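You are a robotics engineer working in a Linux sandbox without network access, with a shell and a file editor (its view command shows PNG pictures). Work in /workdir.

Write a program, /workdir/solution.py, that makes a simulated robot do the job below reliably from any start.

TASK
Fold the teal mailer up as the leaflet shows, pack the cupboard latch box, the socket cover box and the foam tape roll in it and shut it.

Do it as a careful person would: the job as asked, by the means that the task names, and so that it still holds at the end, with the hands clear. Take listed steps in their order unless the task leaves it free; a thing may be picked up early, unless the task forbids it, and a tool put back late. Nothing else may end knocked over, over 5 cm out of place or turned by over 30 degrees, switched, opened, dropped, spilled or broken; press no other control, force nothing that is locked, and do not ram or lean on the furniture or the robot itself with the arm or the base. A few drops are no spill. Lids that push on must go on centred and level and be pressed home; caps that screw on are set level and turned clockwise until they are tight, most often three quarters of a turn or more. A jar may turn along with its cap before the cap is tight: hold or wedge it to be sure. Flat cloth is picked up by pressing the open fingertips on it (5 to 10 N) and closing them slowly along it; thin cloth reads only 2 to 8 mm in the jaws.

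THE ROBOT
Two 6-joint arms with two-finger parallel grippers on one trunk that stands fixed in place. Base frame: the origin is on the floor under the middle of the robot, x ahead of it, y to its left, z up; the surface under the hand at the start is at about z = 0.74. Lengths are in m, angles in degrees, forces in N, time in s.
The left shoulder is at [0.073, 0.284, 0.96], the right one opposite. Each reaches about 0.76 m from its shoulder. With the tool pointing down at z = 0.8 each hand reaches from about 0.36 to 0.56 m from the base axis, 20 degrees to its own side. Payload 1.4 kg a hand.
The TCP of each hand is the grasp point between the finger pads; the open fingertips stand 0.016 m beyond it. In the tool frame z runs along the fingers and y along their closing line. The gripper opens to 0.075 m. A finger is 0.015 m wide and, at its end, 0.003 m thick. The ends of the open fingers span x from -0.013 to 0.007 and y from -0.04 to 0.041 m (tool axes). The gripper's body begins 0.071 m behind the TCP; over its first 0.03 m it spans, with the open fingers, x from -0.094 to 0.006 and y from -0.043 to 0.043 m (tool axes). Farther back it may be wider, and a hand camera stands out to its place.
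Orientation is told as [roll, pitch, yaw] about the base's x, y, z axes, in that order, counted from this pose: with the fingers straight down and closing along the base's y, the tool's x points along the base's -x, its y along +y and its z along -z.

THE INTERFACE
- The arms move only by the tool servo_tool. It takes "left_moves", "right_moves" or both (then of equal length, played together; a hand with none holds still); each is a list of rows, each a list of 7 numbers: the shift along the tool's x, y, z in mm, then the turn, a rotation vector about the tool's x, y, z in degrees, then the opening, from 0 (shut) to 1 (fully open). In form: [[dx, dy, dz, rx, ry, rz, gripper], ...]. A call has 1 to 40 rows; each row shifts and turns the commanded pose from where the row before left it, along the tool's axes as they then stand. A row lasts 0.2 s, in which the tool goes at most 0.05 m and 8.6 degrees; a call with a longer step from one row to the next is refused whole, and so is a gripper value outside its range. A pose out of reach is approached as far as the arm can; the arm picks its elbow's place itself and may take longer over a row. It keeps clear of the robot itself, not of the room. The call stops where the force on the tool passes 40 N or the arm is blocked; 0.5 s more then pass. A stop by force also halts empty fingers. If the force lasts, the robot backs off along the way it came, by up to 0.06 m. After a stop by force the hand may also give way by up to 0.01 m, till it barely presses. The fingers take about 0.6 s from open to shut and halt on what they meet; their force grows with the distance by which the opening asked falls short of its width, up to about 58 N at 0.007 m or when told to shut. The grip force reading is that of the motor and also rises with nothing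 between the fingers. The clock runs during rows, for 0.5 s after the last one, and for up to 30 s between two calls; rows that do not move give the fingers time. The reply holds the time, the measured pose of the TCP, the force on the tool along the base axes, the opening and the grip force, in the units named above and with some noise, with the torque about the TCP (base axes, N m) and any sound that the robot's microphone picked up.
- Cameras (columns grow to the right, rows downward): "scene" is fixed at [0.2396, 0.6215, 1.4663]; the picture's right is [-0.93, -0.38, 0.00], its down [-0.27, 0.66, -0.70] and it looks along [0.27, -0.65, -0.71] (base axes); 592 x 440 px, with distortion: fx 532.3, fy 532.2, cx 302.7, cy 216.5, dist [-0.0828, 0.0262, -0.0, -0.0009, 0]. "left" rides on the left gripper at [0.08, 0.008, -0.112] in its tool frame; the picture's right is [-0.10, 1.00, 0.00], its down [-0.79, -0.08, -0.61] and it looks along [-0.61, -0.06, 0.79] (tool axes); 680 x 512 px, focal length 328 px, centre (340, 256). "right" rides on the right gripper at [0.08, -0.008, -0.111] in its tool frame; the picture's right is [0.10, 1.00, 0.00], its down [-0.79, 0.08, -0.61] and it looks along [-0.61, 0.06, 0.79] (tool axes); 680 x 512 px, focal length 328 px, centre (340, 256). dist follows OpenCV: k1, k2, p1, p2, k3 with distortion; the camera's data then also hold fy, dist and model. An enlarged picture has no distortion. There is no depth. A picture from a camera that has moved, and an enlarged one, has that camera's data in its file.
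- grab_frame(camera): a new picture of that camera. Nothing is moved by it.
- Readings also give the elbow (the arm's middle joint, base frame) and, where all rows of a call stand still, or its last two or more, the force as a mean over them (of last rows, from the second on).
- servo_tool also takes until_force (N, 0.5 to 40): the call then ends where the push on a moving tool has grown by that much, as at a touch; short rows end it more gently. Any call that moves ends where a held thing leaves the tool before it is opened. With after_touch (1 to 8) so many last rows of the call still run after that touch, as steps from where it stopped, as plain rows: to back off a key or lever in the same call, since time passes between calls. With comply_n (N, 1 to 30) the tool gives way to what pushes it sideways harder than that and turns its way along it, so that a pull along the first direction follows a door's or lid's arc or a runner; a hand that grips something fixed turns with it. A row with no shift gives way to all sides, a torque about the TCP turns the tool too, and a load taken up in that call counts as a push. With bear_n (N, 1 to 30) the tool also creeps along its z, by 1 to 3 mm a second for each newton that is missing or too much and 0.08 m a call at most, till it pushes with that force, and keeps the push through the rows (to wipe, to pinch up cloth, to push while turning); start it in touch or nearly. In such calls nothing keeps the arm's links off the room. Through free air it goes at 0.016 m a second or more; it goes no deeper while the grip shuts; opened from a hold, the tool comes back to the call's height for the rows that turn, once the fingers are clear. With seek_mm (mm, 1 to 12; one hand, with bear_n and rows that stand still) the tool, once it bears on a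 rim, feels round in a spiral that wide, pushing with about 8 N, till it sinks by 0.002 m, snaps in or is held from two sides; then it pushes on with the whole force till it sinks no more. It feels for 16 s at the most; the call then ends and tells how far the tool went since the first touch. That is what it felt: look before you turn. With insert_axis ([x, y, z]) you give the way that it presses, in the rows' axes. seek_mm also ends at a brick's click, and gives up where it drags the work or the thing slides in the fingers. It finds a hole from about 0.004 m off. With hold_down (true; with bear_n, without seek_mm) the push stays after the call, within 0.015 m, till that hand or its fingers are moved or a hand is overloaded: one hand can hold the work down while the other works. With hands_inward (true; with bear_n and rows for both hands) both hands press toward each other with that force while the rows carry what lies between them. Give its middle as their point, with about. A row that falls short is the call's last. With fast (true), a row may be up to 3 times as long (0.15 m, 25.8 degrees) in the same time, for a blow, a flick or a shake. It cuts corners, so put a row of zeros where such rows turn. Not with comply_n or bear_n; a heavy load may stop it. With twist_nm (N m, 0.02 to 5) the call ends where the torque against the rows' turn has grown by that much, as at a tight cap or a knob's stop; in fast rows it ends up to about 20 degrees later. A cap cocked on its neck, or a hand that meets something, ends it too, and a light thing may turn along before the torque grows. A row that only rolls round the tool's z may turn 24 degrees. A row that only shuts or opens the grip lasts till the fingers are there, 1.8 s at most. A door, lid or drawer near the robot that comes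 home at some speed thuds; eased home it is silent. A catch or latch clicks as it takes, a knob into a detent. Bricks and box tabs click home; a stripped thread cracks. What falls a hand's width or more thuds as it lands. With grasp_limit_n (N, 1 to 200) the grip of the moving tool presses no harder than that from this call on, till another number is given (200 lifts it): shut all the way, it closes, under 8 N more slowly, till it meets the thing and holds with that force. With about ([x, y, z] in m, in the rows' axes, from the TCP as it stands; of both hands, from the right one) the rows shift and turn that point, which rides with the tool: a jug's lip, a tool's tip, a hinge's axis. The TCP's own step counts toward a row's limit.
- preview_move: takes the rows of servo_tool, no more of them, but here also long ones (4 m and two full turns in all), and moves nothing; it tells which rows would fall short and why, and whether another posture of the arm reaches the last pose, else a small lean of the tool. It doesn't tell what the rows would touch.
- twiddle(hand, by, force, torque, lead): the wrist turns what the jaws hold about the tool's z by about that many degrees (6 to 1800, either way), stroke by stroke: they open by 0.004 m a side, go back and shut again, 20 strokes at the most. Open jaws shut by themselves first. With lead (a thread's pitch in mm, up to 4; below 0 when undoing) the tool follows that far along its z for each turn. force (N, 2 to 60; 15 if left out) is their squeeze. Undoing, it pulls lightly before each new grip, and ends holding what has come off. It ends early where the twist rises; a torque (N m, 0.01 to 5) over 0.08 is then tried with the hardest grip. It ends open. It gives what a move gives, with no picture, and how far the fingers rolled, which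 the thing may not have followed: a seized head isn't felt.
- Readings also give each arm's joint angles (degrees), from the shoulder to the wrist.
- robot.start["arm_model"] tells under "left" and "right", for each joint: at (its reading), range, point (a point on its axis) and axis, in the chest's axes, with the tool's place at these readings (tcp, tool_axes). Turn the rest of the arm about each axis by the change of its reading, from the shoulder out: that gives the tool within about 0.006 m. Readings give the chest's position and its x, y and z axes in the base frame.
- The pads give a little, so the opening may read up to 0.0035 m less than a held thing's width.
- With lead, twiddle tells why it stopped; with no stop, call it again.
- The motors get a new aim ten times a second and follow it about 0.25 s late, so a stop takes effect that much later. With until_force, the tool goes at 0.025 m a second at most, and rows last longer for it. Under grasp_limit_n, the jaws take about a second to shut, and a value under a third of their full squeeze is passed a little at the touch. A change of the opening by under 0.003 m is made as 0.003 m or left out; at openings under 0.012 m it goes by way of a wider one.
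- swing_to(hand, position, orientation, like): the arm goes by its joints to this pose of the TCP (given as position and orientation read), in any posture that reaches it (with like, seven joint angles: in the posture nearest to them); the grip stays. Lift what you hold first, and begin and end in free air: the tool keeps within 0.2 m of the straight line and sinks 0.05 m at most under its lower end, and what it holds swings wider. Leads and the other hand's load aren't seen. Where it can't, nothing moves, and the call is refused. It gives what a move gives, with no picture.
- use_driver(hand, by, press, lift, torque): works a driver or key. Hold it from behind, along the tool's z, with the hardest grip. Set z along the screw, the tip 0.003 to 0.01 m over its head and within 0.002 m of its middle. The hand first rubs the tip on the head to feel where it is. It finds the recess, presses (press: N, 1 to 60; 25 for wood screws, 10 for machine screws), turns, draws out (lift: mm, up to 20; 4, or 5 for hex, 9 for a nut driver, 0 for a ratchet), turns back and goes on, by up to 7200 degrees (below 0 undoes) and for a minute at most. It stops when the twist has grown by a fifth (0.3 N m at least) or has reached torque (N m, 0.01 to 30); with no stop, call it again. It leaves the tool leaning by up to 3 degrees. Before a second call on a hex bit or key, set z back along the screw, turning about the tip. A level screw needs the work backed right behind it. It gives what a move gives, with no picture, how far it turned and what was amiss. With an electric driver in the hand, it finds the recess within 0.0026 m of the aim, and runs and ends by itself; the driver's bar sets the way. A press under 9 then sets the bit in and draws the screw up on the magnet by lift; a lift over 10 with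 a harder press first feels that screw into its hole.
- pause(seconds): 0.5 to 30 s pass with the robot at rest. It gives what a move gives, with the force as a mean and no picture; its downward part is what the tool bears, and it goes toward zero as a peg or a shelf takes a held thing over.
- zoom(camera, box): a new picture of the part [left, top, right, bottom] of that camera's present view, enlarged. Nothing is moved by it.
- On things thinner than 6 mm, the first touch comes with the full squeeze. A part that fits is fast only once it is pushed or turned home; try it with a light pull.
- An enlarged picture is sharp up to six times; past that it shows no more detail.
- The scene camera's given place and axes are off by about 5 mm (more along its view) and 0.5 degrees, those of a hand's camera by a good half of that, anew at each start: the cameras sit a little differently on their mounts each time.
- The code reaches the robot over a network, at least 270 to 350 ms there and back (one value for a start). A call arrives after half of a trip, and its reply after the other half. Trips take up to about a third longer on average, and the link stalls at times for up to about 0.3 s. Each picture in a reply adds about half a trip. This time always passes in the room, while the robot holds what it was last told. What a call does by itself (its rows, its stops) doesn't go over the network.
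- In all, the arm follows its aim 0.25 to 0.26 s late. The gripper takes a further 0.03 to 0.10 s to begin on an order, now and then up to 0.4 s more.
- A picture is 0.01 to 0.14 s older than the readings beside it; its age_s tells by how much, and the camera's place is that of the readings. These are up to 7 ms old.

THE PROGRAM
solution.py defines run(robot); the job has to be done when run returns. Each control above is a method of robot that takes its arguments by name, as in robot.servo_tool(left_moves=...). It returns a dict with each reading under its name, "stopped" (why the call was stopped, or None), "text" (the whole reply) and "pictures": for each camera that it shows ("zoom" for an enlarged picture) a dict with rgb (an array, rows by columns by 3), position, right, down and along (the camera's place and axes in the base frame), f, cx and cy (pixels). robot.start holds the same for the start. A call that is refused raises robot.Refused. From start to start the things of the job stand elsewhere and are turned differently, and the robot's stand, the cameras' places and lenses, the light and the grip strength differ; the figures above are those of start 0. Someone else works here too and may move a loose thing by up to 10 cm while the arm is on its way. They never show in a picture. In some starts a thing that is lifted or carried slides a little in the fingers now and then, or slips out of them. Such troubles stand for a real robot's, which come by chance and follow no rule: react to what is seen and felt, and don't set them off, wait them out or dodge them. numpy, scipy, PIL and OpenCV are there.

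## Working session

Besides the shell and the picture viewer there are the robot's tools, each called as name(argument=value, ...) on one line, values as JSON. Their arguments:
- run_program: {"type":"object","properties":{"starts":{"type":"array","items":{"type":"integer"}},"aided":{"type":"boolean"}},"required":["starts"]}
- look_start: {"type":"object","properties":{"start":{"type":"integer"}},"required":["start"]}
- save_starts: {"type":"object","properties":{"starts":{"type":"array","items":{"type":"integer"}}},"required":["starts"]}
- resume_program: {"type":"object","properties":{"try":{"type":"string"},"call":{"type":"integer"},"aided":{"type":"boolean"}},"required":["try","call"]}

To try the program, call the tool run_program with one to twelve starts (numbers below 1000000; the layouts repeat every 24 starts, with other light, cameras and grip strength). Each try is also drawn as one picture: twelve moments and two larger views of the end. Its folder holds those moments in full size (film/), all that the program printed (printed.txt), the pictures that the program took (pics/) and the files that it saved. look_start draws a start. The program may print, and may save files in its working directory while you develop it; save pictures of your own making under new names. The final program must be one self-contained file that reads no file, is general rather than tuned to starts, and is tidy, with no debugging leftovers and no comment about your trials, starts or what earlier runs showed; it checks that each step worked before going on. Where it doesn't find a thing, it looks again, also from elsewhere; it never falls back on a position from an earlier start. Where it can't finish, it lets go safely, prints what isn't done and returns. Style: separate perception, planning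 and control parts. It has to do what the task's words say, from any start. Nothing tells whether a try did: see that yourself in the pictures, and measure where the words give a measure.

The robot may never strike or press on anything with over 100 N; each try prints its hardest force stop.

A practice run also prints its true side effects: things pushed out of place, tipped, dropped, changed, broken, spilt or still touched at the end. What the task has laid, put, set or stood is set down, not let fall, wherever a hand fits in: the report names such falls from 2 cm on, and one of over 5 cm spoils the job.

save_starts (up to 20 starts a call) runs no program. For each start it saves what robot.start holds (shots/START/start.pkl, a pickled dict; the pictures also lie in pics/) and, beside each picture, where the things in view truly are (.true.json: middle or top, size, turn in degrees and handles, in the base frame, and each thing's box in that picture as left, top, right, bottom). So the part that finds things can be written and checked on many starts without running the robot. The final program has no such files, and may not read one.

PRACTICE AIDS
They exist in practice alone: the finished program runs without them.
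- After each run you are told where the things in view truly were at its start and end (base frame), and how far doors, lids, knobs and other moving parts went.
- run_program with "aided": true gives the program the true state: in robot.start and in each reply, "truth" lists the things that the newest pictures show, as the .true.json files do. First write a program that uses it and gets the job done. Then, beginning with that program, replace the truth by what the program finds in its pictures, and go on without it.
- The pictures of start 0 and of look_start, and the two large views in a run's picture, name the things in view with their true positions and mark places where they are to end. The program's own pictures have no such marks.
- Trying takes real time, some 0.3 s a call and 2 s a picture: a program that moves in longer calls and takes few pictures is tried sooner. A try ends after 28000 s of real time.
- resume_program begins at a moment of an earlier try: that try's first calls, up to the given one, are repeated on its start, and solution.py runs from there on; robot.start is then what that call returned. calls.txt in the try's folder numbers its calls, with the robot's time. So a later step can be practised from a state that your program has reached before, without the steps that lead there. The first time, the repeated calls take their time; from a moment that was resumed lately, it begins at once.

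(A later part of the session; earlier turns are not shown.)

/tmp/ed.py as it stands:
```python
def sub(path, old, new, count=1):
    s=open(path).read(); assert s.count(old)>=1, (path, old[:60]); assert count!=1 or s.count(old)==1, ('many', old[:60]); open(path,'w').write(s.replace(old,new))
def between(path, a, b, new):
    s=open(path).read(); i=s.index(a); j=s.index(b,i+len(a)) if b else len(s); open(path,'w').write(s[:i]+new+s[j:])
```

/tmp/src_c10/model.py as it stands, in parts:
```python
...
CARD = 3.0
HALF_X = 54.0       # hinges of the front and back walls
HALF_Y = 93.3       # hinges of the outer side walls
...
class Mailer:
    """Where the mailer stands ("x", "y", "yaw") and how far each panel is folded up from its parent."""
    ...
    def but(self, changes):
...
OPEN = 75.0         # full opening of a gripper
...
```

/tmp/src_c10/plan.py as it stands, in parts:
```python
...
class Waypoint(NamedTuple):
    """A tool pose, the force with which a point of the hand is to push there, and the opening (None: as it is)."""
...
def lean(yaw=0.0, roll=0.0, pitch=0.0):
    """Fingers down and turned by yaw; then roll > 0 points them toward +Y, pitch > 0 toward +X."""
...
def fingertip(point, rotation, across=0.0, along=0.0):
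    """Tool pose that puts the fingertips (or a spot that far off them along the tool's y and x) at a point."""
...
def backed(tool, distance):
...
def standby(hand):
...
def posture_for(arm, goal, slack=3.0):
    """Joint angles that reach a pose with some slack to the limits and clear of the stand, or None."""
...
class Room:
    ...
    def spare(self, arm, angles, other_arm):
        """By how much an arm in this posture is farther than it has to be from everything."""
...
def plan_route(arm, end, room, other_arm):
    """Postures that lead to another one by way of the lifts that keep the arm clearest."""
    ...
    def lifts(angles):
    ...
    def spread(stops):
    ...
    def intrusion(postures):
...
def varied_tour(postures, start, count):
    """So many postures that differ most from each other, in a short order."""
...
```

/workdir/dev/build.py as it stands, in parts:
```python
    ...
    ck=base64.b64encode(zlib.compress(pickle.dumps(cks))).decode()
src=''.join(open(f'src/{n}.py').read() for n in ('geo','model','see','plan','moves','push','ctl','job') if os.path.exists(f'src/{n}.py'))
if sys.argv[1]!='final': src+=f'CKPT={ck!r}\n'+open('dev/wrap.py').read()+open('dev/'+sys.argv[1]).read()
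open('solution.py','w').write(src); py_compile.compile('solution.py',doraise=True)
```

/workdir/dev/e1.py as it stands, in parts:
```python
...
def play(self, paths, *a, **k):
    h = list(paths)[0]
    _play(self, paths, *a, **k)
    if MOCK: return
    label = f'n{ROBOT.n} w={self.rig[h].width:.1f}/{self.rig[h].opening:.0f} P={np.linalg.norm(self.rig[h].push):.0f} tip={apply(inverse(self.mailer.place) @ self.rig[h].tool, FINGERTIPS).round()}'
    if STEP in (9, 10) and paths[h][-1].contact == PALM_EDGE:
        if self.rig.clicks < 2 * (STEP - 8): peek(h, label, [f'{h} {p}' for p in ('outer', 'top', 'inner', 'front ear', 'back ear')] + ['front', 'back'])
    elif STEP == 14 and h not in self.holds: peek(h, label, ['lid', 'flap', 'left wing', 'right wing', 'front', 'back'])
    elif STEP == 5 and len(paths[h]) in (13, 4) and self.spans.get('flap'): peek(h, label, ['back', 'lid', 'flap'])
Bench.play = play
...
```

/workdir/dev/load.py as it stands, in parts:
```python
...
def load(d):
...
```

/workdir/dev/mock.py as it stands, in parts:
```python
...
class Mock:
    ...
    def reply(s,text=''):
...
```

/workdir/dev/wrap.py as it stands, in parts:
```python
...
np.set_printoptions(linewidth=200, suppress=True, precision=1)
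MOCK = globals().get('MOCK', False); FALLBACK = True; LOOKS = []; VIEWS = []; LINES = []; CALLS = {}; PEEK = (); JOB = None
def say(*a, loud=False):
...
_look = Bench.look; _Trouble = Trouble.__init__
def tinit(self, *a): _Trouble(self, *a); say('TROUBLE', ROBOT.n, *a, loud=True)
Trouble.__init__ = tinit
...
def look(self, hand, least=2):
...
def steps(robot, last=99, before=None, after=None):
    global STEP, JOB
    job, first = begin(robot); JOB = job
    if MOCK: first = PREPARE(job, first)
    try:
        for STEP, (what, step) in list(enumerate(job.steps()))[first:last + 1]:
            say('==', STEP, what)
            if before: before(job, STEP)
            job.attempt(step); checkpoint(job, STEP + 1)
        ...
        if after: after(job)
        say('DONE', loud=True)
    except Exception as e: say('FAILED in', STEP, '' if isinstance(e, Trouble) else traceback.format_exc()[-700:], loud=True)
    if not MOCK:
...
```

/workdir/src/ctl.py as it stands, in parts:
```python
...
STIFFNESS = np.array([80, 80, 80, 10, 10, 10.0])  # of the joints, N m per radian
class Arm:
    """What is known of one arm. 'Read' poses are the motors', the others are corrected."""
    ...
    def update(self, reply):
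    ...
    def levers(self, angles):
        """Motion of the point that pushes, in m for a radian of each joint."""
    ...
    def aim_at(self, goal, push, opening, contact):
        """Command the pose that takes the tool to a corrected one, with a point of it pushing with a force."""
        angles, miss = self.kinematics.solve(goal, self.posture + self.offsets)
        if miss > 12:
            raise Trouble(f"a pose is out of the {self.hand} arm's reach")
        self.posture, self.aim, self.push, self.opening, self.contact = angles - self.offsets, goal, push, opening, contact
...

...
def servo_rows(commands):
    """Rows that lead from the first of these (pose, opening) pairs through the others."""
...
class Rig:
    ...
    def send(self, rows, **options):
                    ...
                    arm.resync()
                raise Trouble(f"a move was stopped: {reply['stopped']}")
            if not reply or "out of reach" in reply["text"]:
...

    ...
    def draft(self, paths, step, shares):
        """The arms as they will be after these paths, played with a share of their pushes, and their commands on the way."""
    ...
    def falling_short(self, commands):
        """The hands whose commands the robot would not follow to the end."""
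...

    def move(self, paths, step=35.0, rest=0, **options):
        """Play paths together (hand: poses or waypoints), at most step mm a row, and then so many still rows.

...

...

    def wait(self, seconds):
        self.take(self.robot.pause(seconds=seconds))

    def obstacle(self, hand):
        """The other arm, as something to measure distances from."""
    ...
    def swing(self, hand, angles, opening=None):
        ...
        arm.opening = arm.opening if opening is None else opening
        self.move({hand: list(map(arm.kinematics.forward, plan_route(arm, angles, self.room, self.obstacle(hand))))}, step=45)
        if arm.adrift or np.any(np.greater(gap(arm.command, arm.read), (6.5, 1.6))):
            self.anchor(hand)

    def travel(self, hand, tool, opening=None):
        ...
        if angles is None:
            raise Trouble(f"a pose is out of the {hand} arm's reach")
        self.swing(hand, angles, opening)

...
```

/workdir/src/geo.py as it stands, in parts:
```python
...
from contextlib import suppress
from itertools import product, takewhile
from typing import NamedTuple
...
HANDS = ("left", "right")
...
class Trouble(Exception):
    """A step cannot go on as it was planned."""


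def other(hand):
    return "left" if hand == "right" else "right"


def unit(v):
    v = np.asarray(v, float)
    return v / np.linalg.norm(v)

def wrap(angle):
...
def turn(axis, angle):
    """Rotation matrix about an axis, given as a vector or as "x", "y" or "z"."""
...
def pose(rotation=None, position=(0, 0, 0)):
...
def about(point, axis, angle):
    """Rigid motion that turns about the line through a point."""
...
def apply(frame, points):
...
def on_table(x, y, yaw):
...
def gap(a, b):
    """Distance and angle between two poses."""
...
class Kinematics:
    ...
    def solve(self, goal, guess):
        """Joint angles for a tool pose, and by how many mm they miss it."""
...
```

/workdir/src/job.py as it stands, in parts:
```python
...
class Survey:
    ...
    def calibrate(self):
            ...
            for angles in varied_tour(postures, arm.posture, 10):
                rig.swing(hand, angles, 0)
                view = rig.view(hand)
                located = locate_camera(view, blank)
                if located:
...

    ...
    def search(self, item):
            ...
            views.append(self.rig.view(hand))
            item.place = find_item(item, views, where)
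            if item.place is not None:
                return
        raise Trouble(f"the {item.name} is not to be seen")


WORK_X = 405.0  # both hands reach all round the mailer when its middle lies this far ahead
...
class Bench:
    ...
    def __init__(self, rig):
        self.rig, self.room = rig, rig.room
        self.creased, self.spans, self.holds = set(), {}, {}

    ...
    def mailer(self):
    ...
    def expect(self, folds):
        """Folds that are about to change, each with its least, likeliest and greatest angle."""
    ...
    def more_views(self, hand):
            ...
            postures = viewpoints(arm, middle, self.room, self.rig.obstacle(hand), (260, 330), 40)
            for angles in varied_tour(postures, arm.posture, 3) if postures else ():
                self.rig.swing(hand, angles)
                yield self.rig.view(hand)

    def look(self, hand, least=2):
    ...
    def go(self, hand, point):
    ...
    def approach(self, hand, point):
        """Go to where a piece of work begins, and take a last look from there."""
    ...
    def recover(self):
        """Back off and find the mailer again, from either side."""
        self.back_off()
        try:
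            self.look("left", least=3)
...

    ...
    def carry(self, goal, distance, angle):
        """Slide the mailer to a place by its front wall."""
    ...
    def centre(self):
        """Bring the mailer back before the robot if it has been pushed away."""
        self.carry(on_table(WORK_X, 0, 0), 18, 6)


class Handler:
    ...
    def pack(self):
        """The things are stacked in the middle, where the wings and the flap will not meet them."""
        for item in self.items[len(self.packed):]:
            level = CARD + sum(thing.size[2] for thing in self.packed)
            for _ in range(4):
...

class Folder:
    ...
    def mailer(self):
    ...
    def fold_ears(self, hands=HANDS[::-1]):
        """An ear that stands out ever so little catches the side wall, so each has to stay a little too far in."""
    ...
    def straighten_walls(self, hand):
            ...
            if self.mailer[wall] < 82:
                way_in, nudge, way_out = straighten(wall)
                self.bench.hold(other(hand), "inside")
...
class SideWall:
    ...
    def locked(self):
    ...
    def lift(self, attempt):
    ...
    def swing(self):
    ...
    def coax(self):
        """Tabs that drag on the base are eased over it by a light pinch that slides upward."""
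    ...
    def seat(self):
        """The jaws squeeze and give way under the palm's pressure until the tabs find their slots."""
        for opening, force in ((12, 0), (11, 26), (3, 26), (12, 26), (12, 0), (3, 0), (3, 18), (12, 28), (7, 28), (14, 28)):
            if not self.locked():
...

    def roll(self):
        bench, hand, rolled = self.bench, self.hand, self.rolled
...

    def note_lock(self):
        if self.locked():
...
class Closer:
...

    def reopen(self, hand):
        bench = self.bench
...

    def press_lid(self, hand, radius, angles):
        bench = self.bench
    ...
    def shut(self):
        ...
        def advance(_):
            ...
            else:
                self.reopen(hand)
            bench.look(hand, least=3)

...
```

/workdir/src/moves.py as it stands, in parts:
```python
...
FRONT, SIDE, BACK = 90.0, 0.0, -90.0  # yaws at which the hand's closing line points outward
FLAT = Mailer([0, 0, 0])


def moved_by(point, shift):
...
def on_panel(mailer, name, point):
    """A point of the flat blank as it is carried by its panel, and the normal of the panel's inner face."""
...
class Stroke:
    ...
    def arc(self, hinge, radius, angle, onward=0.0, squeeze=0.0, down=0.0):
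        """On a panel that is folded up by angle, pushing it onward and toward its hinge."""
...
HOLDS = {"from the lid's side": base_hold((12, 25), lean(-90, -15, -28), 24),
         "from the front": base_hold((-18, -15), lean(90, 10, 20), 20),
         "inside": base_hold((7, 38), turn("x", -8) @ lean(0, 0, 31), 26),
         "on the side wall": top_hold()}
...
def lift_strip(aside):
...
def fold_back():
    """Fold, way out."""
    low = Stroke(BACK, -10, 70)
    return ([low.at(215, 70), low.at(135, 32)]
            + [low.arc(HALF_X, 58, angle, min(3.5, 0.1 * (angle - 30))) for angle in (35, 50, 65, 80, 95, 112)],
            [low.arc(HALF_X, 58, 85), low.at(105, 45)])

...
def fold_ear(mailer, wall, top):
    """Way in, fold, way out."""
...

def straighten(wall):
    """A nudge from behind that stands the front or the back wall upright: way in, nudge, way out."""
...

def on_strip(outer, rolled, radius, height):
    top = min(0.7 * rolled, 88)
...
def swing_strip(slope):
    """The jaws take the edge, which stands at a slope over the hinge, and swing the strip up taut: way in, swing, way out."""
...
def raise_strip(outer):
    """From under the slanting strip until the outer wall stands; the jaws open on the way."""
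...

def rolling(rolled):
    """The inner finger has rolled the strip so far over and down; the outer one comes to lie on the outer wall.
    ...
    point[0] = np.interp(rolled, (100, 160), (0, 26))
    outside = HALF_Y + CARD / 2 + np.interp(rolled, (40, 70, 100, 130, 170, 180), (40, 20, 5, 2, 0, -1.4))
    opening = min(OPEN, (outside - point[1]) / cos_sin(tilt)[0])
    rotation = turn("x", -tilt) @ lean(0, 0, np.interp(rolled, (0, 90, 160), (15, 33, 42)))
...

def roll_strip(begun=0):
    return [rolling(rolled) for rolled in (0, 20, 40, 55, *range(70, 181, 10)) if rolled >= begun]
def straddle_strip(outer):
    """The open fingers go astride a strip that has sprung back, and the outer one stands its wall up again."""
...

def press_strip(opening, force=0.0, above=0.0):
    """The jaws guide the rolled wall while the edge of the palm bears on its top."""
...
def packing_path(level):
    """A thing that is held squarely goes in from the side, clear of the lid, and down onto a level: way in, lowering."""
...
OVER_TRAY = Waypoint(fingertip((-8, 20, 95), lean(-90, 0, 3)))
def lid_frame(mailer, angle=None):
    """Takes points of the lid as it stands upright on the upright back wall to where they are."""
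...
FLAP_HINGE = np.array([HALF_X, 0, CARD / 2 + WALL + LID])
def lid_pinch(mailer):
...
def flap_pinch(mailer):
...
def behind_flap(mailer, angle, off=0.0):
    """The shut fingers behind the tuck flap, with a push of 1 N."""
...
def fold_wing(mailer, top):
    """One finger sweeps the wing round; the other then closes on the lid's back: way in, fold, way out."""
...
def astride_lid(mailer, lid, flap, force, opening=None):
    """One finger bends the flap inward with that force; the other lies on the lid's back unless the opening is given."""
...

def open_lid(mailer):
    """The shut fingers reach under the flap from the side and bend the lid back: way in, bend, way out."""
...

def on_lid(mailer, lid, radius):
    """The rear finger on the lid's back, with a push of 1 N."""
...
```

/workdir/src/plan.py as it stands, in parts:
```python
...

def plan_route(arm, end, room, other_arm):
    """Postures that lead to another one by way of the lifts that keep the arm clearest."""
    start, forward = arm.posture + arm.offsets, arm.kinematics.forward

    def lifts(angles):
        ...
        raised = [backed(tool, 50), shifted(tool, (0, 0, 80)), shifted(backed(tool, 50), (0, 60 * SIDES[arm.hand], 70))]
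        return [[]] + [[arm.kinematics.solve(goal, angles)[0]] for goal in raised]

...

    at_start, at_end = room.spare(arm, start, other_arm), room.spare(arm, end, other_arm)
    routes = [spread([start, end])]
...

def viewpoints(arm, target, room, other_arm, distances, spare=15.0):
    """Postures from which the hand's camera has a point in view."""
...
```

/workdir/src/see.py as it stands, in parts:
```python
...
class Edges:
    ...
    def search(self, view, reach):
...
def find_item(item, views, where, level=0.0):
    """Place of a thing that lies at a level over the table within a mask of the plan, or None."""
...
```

```bash
cd /workdir; cat > dev/reach2.py <<'EOF'
"""reach of the square-on moves over the tolerance of the mailer's place"""
exec(open('dev/load.py').read())
start=pickle.load(open('shots/0/start.pkl','rb')); arm=Arm(start,'left')
def flat(x): return [w for p in x for w in (p if isinstance(p,list) else [p])]
def paths(m):
    W=lambda t,r:[Waypoint(backed(t,r)),Waypoint(t)]
    s=m.but({'lid':54,'flap':62})
    return {'hold inside':HOLDS['inside'],'hold top':HOLDS['on the side wall'],'front ear':flat(fold_ear(m.but({'left front ear':0}),'front',155)),'back ear':flat(fold_ear(m.but({'left back ear':0}),'back',163)),
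     'str front':flat(straighten('front')),'str back':flat(straighten('back')),'lift':flat(lift_strip(0)),'swing':flat(swing_strip(8)),'raise':raise_strip(38)+roll_strip()+[press_strip(7,above=12),press_strip(3,28)],
     'straddle':straddle_strip(51),'pack':flat(packing_path(3))+[OVER_TRAY],'lid pinch':W(lid_pinch(m),95),'flap pinch':W(flap_pinch(m.but({'flap':58})),60),
     'flap':[moved_by(behind_flap(m,0,20),(0,0,40))]+[behind_flap(m,a) for a in(0,50,110)],'wing':flat(fold_wing(m,168)),'astride':[moved_by(astride_lid(m,m['lid'],58,0,60),(0,0,20))]+[astride_lid(m,a,114,5.5) for a in(5,30,62)]+[on_lid(m,a,85) for a in(64,90)],
     'open0':flat(open_lid(m)),'open54':flat(open_lid(s))}
res={}
for x in (375,385,395,405,415,425):
  for y,yaw in ((0,0),(-15,-5),(15,5),(-15,5),(15,-5)):
    m=Mailer([x,y,yaw]).but({'back':87,'front':87,'lid':3})
    for name,p in paths(m).items():
        q=posture_for(arm,m.place@p[0].tool,0.5); ok=q is not None; worst=99
        if ok:
            a=copy.copy(arm); a.posture=q
            for w in p:
                try: a.aim_at(m.place@w.tool,m.place[:3,:3]@np.array(w.push,float),0,np.array(w.contact))
                except Trouble: ok=False; break
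                q=a.posture+np.degrees(a.levers(a.posture)@a.push/STIFFNESS); worst=min(worst,a.posture[2]-20,np.minimum(a.posture-a.kinematics.limits[:,0],a.kinematics.limits[:,1]-a.posture).min())
        res.setdefault(name,{}).setdefault(x,[]).append('X' if not ok else '.' if worst>5 else 'o')
for n,r in res.items(): print(f'{n:12}',' '.join(f"{x}:{''.join(v)}" for x,v in r.items()))
EOF
python3 dev/reach2.py
```

```text
hold inside  375:..... 385:..... 395:..... 405:..... 415:..... 425:.....
hold top     375:..... 385:..... 395:..... 405:..... 415:..... 425:.....
front ear    375:..XX. 385:..XX. 395:..... 405:..... 415:..... 425:.....
back ear     375:..... 385:..... 395:..... 405:..... 415:..... 425:.....
str front    375:X.XX. 385:..XX. 395:..XX. 405:..... 415:..... 425:.....
str back     375:..... 385:....X 395:.X..X 405:.X..X 415:.X..X 425:XX..X
lift         375:..... 385:..... 395:..... 405:..... 415:..... 425:.....
swing        375:..... 385:..... 395:..... 405:..... 415:..... 425:.....
raise        375:..... 385:..... 395:..... 405:..... 415:..... 425:.....
straddle     375:..XX. 385:...X. 395:..... 405:..... 415:..... 425:.....
pack         375:..... 385:..... 395:..... 405:..... 415:..... 425:.....
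lid pinch    375:...o. 385:...o. 395:...o. 405:...o. 415:...o. 425:...o.
flap pinch   375:..... 385:..... 395:..... 405:..... 415:..... 425:.....
flap         375:..... 385:..... 395:..... 405:..... 415:.X... 425:.X.X.
wing         375:..oX. 385:..oX. 395:..oo. 405:..ooo 415:..ooX 425:.XooX
astride      375:..... 385:..... 395:..... 405:..... 415:..... 425:.....
open0        375:....o 385:....X 395:....X 405:....X 415:.o..X 425:.o..X
open54       375:..... 385:..... 395:..... 405:..... 415:..... 425:.....
```

```bash
cd /workdir; cat > /tmp/r2.py <<'EOF'
src=open('dev/reach2.py').read(); exec(src[:src.index('res={}')])
for name,x,y,yaw in (('str back',405,15,-5),('str back',405,-15,-5),('str back',405,0,0),('str front',395,15,5),('front ear',385,15,5),('straddle',385,-15,5),('lid pinch',405,-15,5),('flap',415,-15,-5),('wing',405,15,5),('wing',415,15,-5),('wing',425,-15,-5),('open0',405,15,-5)):
    m=Mailer([x,y,yaw]).but({'back':87,'front':87,'lid':3}); p=paths(m)[name]; q=np.array([-30,30,90,55,90,0.]); out=[]
    for i,w in enumerate(p):
        T=m.place@w.tool; q,miss=arm.kinematics.solve(T,q); mg=np.minimum(q-arm.kinematics.limits[:,0],arm.kinematics.limits[:,1]-q)
        corners=apply(T,[(95,0,-111),(6,45,-90),(6,-45,-90),(-94,45,-90),(-94,-45,-90),(-44,0,-190)])
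        if miss>0.5 or mg.min()<5 or q[2]<28 or (i==0 and posture_for(arm,T,.5) is None): out.append(f'{i}/{len(p)}:{q.round()} m{miss:.0f} x{corners[:,0].min():.0f}')
    print(name,x,y,yaw,*out[:1],*out[1:][-1:])
EOF
python3 /tmp/r2.py | sed 's/\. / /g; s/  */ /g'
```

```text
str back 405 15 -5 0/6:[ -1 89 13 86 30 -10.] m24 x465 1/6:[ 7 89 16 71 30 3.] m33 x458
str back 405 -15 -5 0/6:[ 2 82 27 75 30 -5.] m19 x465 1/6:[10 89 17 65 30 10.] m2 x458
str back 405 0 0
str front 395 15 5 0/6:[ -5 22 156 -21 33 28.] m0 x163
front ear 385 15 5 0/18:[-15 32 145 3 28 0.] m0 x163
straddle 385 -15 5 0/7:[ 1 15 164 -52 47 46.] m0 x186
lid pinch 405 -15 5 1/2:[ 12 32 107 20 41 116.] m0 x400
flap 415 -15 -5 0/4:[ 37 50 25 75 108 28.] m0 x359
wing 405 15 5 12/21:[ 10 33 111 17 40 113.] m0 x390 15/21:[ 10 33 112 17 40 113.] m0 x389
wing 415 15 -5 0/21:[-6 85 5 88 39 72.] m68 x514 20/21:[ -5 118 2 88 39 73.] m264 x445
wing 425 -15 -5 0/21:[-3 78 20 88 39 78.] m15 x524
open0 405 15 -5 0/16:[ -4 53 56 88 22 -24.] m24 x370
```

```bash
cd /workdir; python3 - <<'EOF'
import re
for s in (0,1,2,4,6,9,10,12,17,20,22):
    L=open(f'runs/067_start{s}/log.txt').read().split('\n'); st=0; out=[]; sw=[]
    for i,l in enumerate(L):
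        m=re.match(r'\d+ == (\d+)',l)
        if m: st=int(m[1])
        if st==11 or ('TROUBLE' in l and st>=9): break
        if 'TROUBLE' in l: out.append(f'st{st}:'+l.split('TROUBLE')[1][:62].replace('a move was stopped: stopped in ',''))
        if 'blank err' in l: out.append(l.split('blank')[1])
        if 'look#' in l:
            m=re.search(r'\] [LR]O=(\d\d)( ERR.*)?$',l)
            if m: sw.append(m[1])
            if 'ERR' in l:
                e=dict((k,int(v)) for k,v in re.findall(r'(\w+)=(-?\d+)',l.split('ERR')[1]))
                for h in 'LR':
                    if abs(e.get(h+'T',0)+e.get(h+'I',0))<6: e.pop(h+'T',0); e.pop(h+'I',0)
                e={k:v for k,v in e.items() if abs(v)>(6 if k not in('x','y','yaw') else 5 if k!='yaw' else 2)}
                if e: out.append(f"st{st}#{l.split('look#')[1].split()[0]}:"+','.join(f'{k}{v:+}' for k,v in e.items()))
    print(s,'swing',sw,' | '.join(out))
EOF
```

```text
0 swing ['39', '24']  err [0.4, -0.6, -0.1] | st4: 186 row 10 (left hand): the fo | st7: 347 the left arm would meet the robot or a joint's end
1 swing ['38']  err [2.4, -1.3, -0.1] | st7#19:y-7 | st7#21:y-8
2 swing ['37']  err [2.0, 1.7, -0.3]
4 swing ['36', '38']  err [0.5, 1.4, -0.1] | st6#21:RBE+7
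6 swing ['24']  err [0.2, -0.3, 0.1] | st3: 183 row 18 (right hand): the f
9 swing []  err [-0.1, 2.5, 0.1] | st3: 181 row 23 (right hand): the f
10 swing []  err [-0.8, 0.2, 0.1]
12 swing ['39', '38']  err [1.5, -0.3, 0.3] | st3: 156 row 16 (right hand): the f | st6#35:RFE+8
17 swing ['38']  err [0.6, -0.0, -0.1] | st4: 229 row 20 (left hand): the fo
20 swing ['38']  err [-0.5, -2.3, -0.1] | st5#13:x-6 | st9#34:x-7
22 swing ['40', '39']  err [0.1, 0.7, 0.1] | st6#15:front+17 | st10#36:RI+12
```

```bash
cd /workdir; sed -n '/^class PushPlanner/,$p' src/push.py | grep -n "Waypoint\|PRESS\|force" ; grep -n "PRESS\|Waypoint" src/push.py; for a in "6 183" "9 181" "12 156" "0 186" "17 229"; do set -- $a; python3 dev/c.py 067_start$1 $(($2-2)) $2 | cut -c1-150; done; grep -B4 "TROUBLE 347" runs/067_start0/log.txt | cut -c1-230
```

```text
70:        """Waypoints in the base frame for one push, from over its run-up to over its end; None if out of reach."""
83:                return [Waypoint(tool, (0, 0, -3 * (height == 0)), 0) for tool, (_, _, height) in zip(tools, spots)]
116:        """Waypoints in the base frame for one push, from over its run-up to over its end; None if out of reach."""
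129:                return [Waypoint(tool, (0, 0, -3 * (height == 0)), 0) for tool, (_, _, height) in zip(tools, spots)]
181 t260 r32 | l F[2 0 0 ]=2 P0 d[-3 -0 2 ] 0° w0 | r F[ 3 -0 -0 ]=3 P0 d[ 1 -3 0 ] 1° w0
183 t265 r27 | l F[-1 0 0 ]=1 P0 d[-3 -0 2 ] 0° w0 | r F[-1 -0 0 ]=1 P0 d[-41 74 50 ] 11° w0
179 t263 r30 | l F[1 0 0 ]=1 P0 d[-3 1 0 ] 1° w74 | r F[ 6 0 -2 ]=6 P0 d[ 1 -1 1 ] 1° w0
181 t269 r33 | l F[-1 -0 0 ]=1 P0 d[-3 1 0 ] 1° w74 | r F[ 6 2 -2 ]=6 P0 d[-44 71 50 ] 14° w0
154 t219 r11 | l F[ 2 0 -0 ]=2 P0 d[-2 -1 0 ] 0° w0 | r F[ 2 -0 1 ]=3 P0 d[-2 -0 -2 ] 0° w0
156 t223 r27 | l F[0 0 0 ]=0 P0 d[-2 -1 0 ] 0° w0 | r F[ 1 1 -1 ]=2 P0 d[ 8 99 48 ] 14° w0
184 t255 r4 | l F[-1 -1 23 ]=23 P24 d[-66 79 -72 ] 22° w0 | r F[0 0 1 ]=1 P0 d[-2 -1 -2 ] 1° w40
186 t258 r23 l23 | l F[ 2 -1 -0 ]=3 P26 d[-65 41 -67 ] 16° w0 | r F[ 0 -2 -0 ]=2 P17 d[29 89 67 ] 20° w40
229 t323 r23 l23 | l F[0 2 1 ]=2 P19 d[-40 24 -40 ] 10° w0 | r F[-0 -1 2 ]=2 P17 d[-6 99 47 ] 20° w40
493 look#20 n333 r2 0.1s [405. -30.  92.]  ERR LFE=6 RFE=6
500   grip right 2.5
508 look#21 n344 r3 0.2s [402.   0.  19.]  ERR LFE=6 RFE=6 y=5
515   preview 347 left hand would fall short: row 17 (row 17: joint 4 at its end (1 is at the shoulder); short by 0.008 m and 2.0 degrees; another posture of the arm re
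515 TROUBLE 347 the left arm would meet the robot or a joint's end
```

```bash
cd /workdir; rm -rf /tmp/src_c11; cp -r src /tmp/src_c11; cat > /tmp/e12.py <<'EOF'
exec(open('/tmp/ed.py').read())
G,P,M,C,J=(f'src/{n}.py' for n in('geo','plan','moves','ctl','job'))
sub(G,'from itertools import product, takewhile','from itertools import islice, product, takewhile')
sub(G,'''    """A step cannot go on as it was planned."""
''','''    """A step cannot go on as it was planned."""


class OutOfReach(Trouble):
    """A move was not begun."""


class Stopped(Trouble):
    """The robot ended a move by itself."""
''')
# routes
sub(P,'''def plan_route(arm, end, room, other_arm):
    """Postures that lead to another one by way of the lifts that keep the arm clearest."""
    start, forward = arm.posture + arm.offsets, arm.kinematics.forward
''','''def routes(arm, end, room, other_arm):
    """Runs of postures that lead to another one, straight or by way of lifts; the short and clear ones come first."""
    start, forward = arm.posture + arm.offsets, arm.kinematics.forward
    low, high = arm.kinematics.limits.T + arm.offsets
''')
sub(P,'[[arm.kinematics.solve(goal, angles)[0]] for goal in raised]','[[np.clip(arm.kinematics.solve(goal, angles)[0], low + 4, high - 4)] for goal in raised]')
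between(P,'    at_start, at_end = room.spare','def viewpoints','''    def candidates():
        yield spread([start, end])
        middles, leaving, arriving = ([], [posture_for(arm, standby(arm.hand))]), lifts(start), lifts(end)
        yield from sorted([spread([start, *a, *b, *c, end]) for a in leaving for b in middles for c in arriving][1:], key=len)

    at_start, at_end, tight = room.spare(arm, start, other_arm), room.spare(arm, end, other_arm), []
    for route in candidates():
        cost = intrusion(route)
        if cost <= 4:
            yield route
        else:
            tight.append((cost, route))
    yield from (route for cost, route in sorted(tight, key=lambda pair: pair[0])[:3])


''')
# control
sub(C,'''raise Trouble(f"a pose is out of the {self.hand} arm's reach")''','''raise OutOfReach(f"a pose is out of the {self.hand} arm's reach")''')
sub(C,'''raise Trouble(f"a pose is out of the {hand} arm's reach")''','''raise OutOfReach(f"a pose is out of the {hand} arm's reach")''')
sub(C,'''raise Trouble(f"a move was stopped: {reply['stopped']}")''','''raise Stopped(reply["stopped"])''')
between(C,'    def move(self, paths, step=35.0','    def wait(self','''    def follow(self, paths, step, rest=0):
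        """A push commands a pose well beyond the real one; it is eased where the robot would not accept that pose."""
        shares = dict.fromkeys(paths, 1.0)
        for _ in range(8):
            arms, commands = self.draft(paths, step, shares)
            short = self.falling_short(commands)
            if not short:
                for hand, arm in arms.items():
                    vars(self[hand]).update(vars(arm), adrift=arm.adrift or shares[hand] < 1)
                return self.send({hand: servo_rows(part + part[-1:] * rest) for hand, part in commands.items()})
            if not any(np.any(point.push) for hand in short for point in paths[hand]):
                break
            shares.update({hand: 0.87 * shares[hand] for hand in short})
        raise OutOfReach(f"the {short[0]} arm would meet the robot or a joint's end")

    def pushes(self, hands):
        """Paths on which these hands take up again the pushes that a stop would end."""
        return [{hand: [Waypoint(arm.aim, arm.push, None, arm.contact)]}
                for hand, arm in self.arms.items() if hand in hands and np.any(arm.push)]

    def move(self, paths, step=35.0, rest=0):
        """Play paths together (hand: poses or waypoints), at most step mm a row, and then so many still rows.

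        The robot stops when card slides out from between the pads; that does no harm, so the move then goes on.
        """
        paths = {hand: [point if isinstance(point, Waypoint) else Waypoint(point) for point in path] for hand, path in paths.items()}
        holding = self.pushes(set(HANDS) - set(paths))
        try:
            self.follow(paths, step, rest)
        except Stopped as stop:
            if "left the tool" not in str(stop) or any(len(arm.load) for arm in self.arms.values()):
                raise
            for hold in holding:
                self.follow(hold, 8)
            for hand, path in paths.items():
                self[hand].opening = self[hand].width
                paths[hand] = path[int(np.argmin([gap(self[hand].tool, point.tool)[0] for point in path])):]
            self.follow(paths, step, rest)

    def grip(self, hand, opening, limit=200):
        """Move the jaws; if their jolt stops a hand that presses on the card, that hand takes up its push again."""
        holding, rows = self.pushes([other(hand)]) + self.pushes([hand]), {hand: [[0.0] * 6 + [float(opening / OPEN)]]}
        self[hand].opening = opening
        try:
            self.send(rows, grasp_limit_n=limit)
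        except Stopped:
            if not holding:
                raise
            for hold in holding:
                self.follow(hold, 8)
            self.send(rows, grasp_limit_n=limit)
        return self[hand].width

''')
between(C,'        self.move({hand: list(map(arm.kinematics.forward, plan_route','        if arm.adrift or','''        for route in islice(routes(arm, angles, self.room, self.obstacle(hand)), 12):
            with suppress(OutOfReach):
                self.move({hand: list(map(arm.kinematics.forward, route))}, step=45)
                break
        else:
            raise OutOfReach(f"the {hand} arm finds no way to a pose")
''')
# moves
sub(M,'for angle in (35, 50, 65, 80, 95, 112)],','for angle in (35, 50, 65, 80, 95, 110, 122)],')
sub(M,'''    """Fold, way out."""
    low''','''    """At the end the lid comes to lie on the arm that holds the base, which takes the bend out of its crease: fold, way out."""
    low''')
sub(M,'[low.arc(HALF_X, 58, 85), low.at(105, 45)])','[low.arc(HALF_X, 58, 105), low.arc(HALF_X, 58, 85), low.at(105, 45)])')
between(M,'def straighten(wall):','def on_strip','''def straighten(mailer, wall):
    """A nudge from behind that stands the front or the back wall upright: way in, nudge, way out."""
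    sign, yaws, touch = (-1, (15, 0), 8) if wall == "front" else (1, (0, 22), 7)
    clear = 24 + 56 * np.tan(np.radians(min(50, 90 - mailer[wall])))

    def at(off, y, z, push=0.0):
        rotation = turn("z", np.interp(off, (20, 50), yaws)) @ lean(0, -60)
        return Waypoint(fingertip((sign * (HALF_X + off), y, z), rotation), (-sign * push, 0, 0), 0)

    return ([at(clear + 10, 150, 65), at(clear, 80, 48)], [at(touch + 15, 80, 48, 1), at(touch, 80, 48, 3)],
            [at(touch + 25, 80, 48), at(touch + 30, 150, 65)])


''')
sub(M,'def rolling(rolled):','def rolling(rolled, loose):')
sub(M,'''    outside = HALF_Y + CARD / 2 + np.interp(rolled, (40, 70, 100, 130, 170, 180), (40, 20, 5, 2, 0, -1.4))
''','''    outside = HALF_Y + CARD / 2 + min(loose, np.interp(rolled, (40, 70, 100, 130, 170, 180), (40, 20, 5, 2, 0, -1.4)))
''')
between(M,'def roll_strip(begun=0):','def press_strip','''def roll_strip(rolled):
    """A strip that has been rolled before has soft creases; the outer finger then stays on its wall all the way."""
    begun, loose = (0, 40) if rolled < ROLLED_BEFORE else (min(max(55, rolled - 25), 90), 1)
    return [rolling(angle, loose) for angle in (0, 20, 40, 55, *range(70, 181, 10)) if angle >= begun]


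def straddle_strip(outer):
    """The open fingers go astride a strip that has sprung back, and the outer one stands its wall up again."""
    def at(angle, force):
        point, normal = on_panel(FLAT.but({"left outer": angle}), "left outer", (0, HALF_Y + 62, 0))
        rotation = turn("x", -np.interp(angle, (50, 91), (66, 52))) @ lean(0, 0, np.interp(angle, (50, 91), (12, 22)))
        return Waypoint(fingertip(point, rotation, OPEN / 2), force * normal, OPEN)

    first = at(outer - 10, 0)
    return [first._replace(tool=backed(first.tool, 70)), first] + [at(angle, 2) for angle in np.linspace(outer, 91, 5)]


''')
sub(M,'''FLAT = Mailer([0, 0, 0])
''','''FLAT = Mailer([0, 0, 0])
ROLLED_BEFORE = 62.0  # a side strip whose two outer creases are bent by more in all has been rolled and has sprung back
''')
between(M,'def open_lid(mailer):','def on_lid','''def open_lid(mailer, goal):
    """The shut fingers reach under the flap from the side and bend the lid back: way in, bend, way out."""
    def at(lid, y, off, force=0.0):
        frame = lid_frame(mailer, lid) @ about(FLAP_HINGE, "y", -mailer["flap"])
        rotation = turn("z", np.interp(lid, (0, 30), (15, 0))) @ lean(0, -np.interp(lid, (10, 50), (50, 70)))
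        return Waypoint(fingertip(apply(frame, FLAP_HINGE + (-off, y, 22)), rotation), force * frame[:3, 0], 0)

    now, after = mailer["lid"], min(mailer["lid"], 30)
    return ([moved_by(at(now, 150, 22), (0, 0, 25)), at(now, 95, 22), at(now, 62, 22)],
            [at(lid, 62, 5, 1.5) for lid in np.linspace(now, goal, 6)],
            [at(lid, 62, 18) for lid in np.linspace(goal, after, 3)] + [at(after, 95, 22), moved_by(at(after, 150, 22), (0, 0, 25))])


''')
# job
sub(J,'''                rig.swing(hand, angles, 0)
                view = rig.view(hand)
''','''                with suppress(OutOfReach):
                    rig.swing(hand, angles, 0)
                view = rig.view(hand)
''')
sub(J,'''            item.place = find_item(item, views, where)
            if item.place is not None:
                return
''','''            place = find_item(item, views, where)
            if place is not None:
                item.place = place
                return
''')
sub(J,'self.creased, self.spans, self.holds = set(), {}, {}','self.creased, self.spans, self.holds, self.upset = set(), {}, {}, False')
sub(J,'''            for angles in varied_tour(postures, arm.posture, 3) if postures else ():
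                self.rig.swing(hand, angles)
''','''            for angles in varied_tour(postures, arm.posture, 3) if postures else ():
                with suppress(OutOfReach):
                    self.rig.swing(hand, angles)
''')
sub(J,'''        """Back off and find the mailer again, from either side."""
''','''        """Back off and find the mailer again, from either side."""
        self.upset = True
''')
sub(J,'''        """Bring the mailer back before the robot if it has been pushed away."""
        self.carry(on_table(WORK_X, 0, 0), 18, 6)
''','''        """Bring the mailer back before the robot if it has been pushed away; after a mishap, more exactly."""
        self.carry(on_table(WORK_X, 0, 0), *((10, 3.5) if self.upset else (18, 6)))
        self.upset = False

    def lean_lid_back(self, hand, goal, expected):
        self.approach(hand, open_lid(self.mailer, goal)[0][0])
        way_in, bend, way_out = open_lid(self.mailer, goal)
        self.play({hand: way_in})
        self.expect({"lid": (-10, expected, self.mailer["lid"] + 10)})
        self.play({hand: bend}, step=10)
        self.rig.wait(6)
        self.play({hand: way_out})
        self.look(hand)
''')
sub(J,'''        """The things are stacked in the middle, where the wings and the flap will not meet them."""
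''','''        """The things are stacked in the middle, where the wings and the flap will not meet them."""
        self.bench.clear()
''')
sub(J,'way_in, nudge, way_out = straighten(wall)','way_in, nudge, way_out = straighten(self.mailer, wall)')
sub(J,'((12, 0), (11, 26), (3, 26), (12, 26), (12, 0), (3, 0), (3, 18), (12, 28), (7, 28), (14, 28))','((12, 0), (12, 26), (3, 26), (12, 26), (12, 0), (3, 0), (3, 18), (12, 28), (3, 28), (14, 28))')
between(J,'    def roll(self):','    def note_lock','''    def lock(self):
        for _ in range(3):
            if not self.locked():
                self.coax()
                self.seat()
        self.rig.grip(self.hand, 40)
        self.rig.move({self.hand: [backed(self.rig[self.hand].aim, 110)]}, step=15)

    def roll(self):
        bench, hand, rolled, outer = self.bench, self.hand, self.rolled, self.mailer[self.outer]
        if rolled > 160 and outer > 80:
            way_in, roll = [moved_by(press_strip(45, above=above), (0, 14, 0)) for above in (85, 12)], []
        else:
            way_in, roll = (raise_strip if rolled < ROLLED_BEFORE else straddle_strip)(outer), roll_strip(rolled)
        bench.hold(other(hand), "inside", 20)
        bench.go(hand, way_in[0])
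        bench.expect({self.outer: (30, 88, 100), self.top: (10, 85, 110), self.inner: (20, 95, 110)})
        bench.play({hand: way_in}, step=14)
        bench.play({hand: roll + [press_strip(7, above=12)]}, step=7, rest=4)
        self.lock()

    def make_way(self):
        """Ears that stand out and a lid whose wing leans over the side wall would stop the strip."""
        if self.mailer[self.outer] < 13 and self.rolled < 45:
            self.folder.fold_ears([self.hand])
            self.folder.straighten_walls(self.hand)
        back_is_locked = self.rig.clicks >= 2
        if back_is_locked and self.rolled < 160 and self.mailer["back"] + self.mailer["lid"] > 93.5:
            self.bench.hold(other(self.hand), "inside", 20)
            self.bench.lean_lid_back(self.hand, -4, 2)

    def advance(self, attempt):
        """The next piece of work, as the strip stands."""
        self.bench.centre()
        self.make_way()
        if self.slope < 4 and self.rolled < ROLLED_BEFORE:
            self.lift(attempt)
        elif self.mailer[self.outer] < 28 and self.rolled < ROLLED_BEFORE:
            self.swing()
        else:
            self.roll()
        self.note_lock()
        self.bench.look(self.hand)

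''')
between(J,'    def reopen(self, hand):','    def press_lid','')
sub(J,'                self.reopen(hand)\n            bench.look(hand, least=3)','                bench.lean_lid_back(hand, -12, 18)\n            bench.look(hand, least=3)')
sub('dev/wrap.py','FALLBACK = True','FALLBACK = False')
sub('dev/wrap.py',"def tinit(self, *a): _Trouble(self, *a); say('TROUBLE', ROBOT.n, *a, loud=True)","""NT = [0]
class Enough(Exception): pass
def tinit(self, *a):
    _Trouble(self, *a); soft = isinstance(self, OutOfReach) or 'left the tool' in a[0]; NT[0] += 0.3 if soft else 1
    say('TROUBLE', ROBOT.n, a[0].split(';')[0].split(' (the')[0][:90], loud=not soft or MOCK)
    if NT[0] > 6 or ROBOT.last['time'] > 1650: raise Enough()""")
sub('dev/wrap.py',"'' if isinstance(e, Trouble) else","'' if isinstance(e, (Trouble, Enough)) else")
sub('dev/e1.py',"len(paths[h]) in (13, 4)","len(paths[h]) in (13, 3)")
sub('dev/reach2.py',"straighten('front')","straighten(m.but({'front':62}),'front')"); sub('dev/reach2.py',"straighten('back')","straighten(m.but({'back':55}),'back')")
sub('dev/reach2.py',"roll_strip()","roll_strip(0)"); sub('dev/reach2.py',"straddle_strip(51)","straddle_strip(51)+roll_strip(100),'astride wall':[moved_by(press_strip(45,above=a),(0,14,0)) for a in(85,12)]"); sub('dev/reach2.py',"open_lid(m)","open_lid(m.but({'lid':9}),-4)"); sub('dev/reach2.py',"open_lid(s)","open_lid(s,-12)")
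EOF
python3 /tmp/e12.py; grep -n "options\|plan_route" src/*.py dev/wrap.py dev/mock.py; python3 dev/reach2.py | grep "X\|o\.\|\.o"; python3 dev/build.py e1.py; python3 dev/mock.py -q 0 14 6 1
```

```text
src/ctl.py:122:    def send(self, rows, **options):
src/ctl.py:126:                reply = self.take(self.robot.servo_tool(**moves, **options))
dev/wrap.py:5:np.set_printoptions(linewidth=200, suppress=True, precision=1)
front ear    375:..XX. 385:..XX. 395:..... 405:..... 415:..... 425:.....
str front    375:X.XX. 385:..XX. 395:..XX. 405:..... 415:..... 425:.....
lid pinch    375:...o. 385:...o. 395:...o. 405:...o. 415:...o. 425:...o.
flap         375:..... 385:..... 395:..... 405:..... 415:.X... 425:.X.X.
wing         375:..oX. 385:..oX. 395:..oo. 405:..ooo 415:..ooX 425:.XooX
start 0
   913.4 DONE
   
start 14
   954.6 DONE
   
start 6
   935.7 DONE
   
start 1
   1106.9 DONE
   
```

```bash
cd /workdir; ls; wc -l src/*.py solution.py; python3 dev/build.py e1.py; python3 -c "import ast;ast.parse(open('solution.py').read())"
```

```text
__pycache__
dev
pics
runs
shots
solution.py
src
src_old
start0
   272 src/ctl.py
   174 src/geo.py
   884 src/job.py
   167 src/model.py
   314 src/moves.py
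   177 src/plan.py
   144 src/push.py
   454 src/see.py
  2727 solution.py
  5313 total
```

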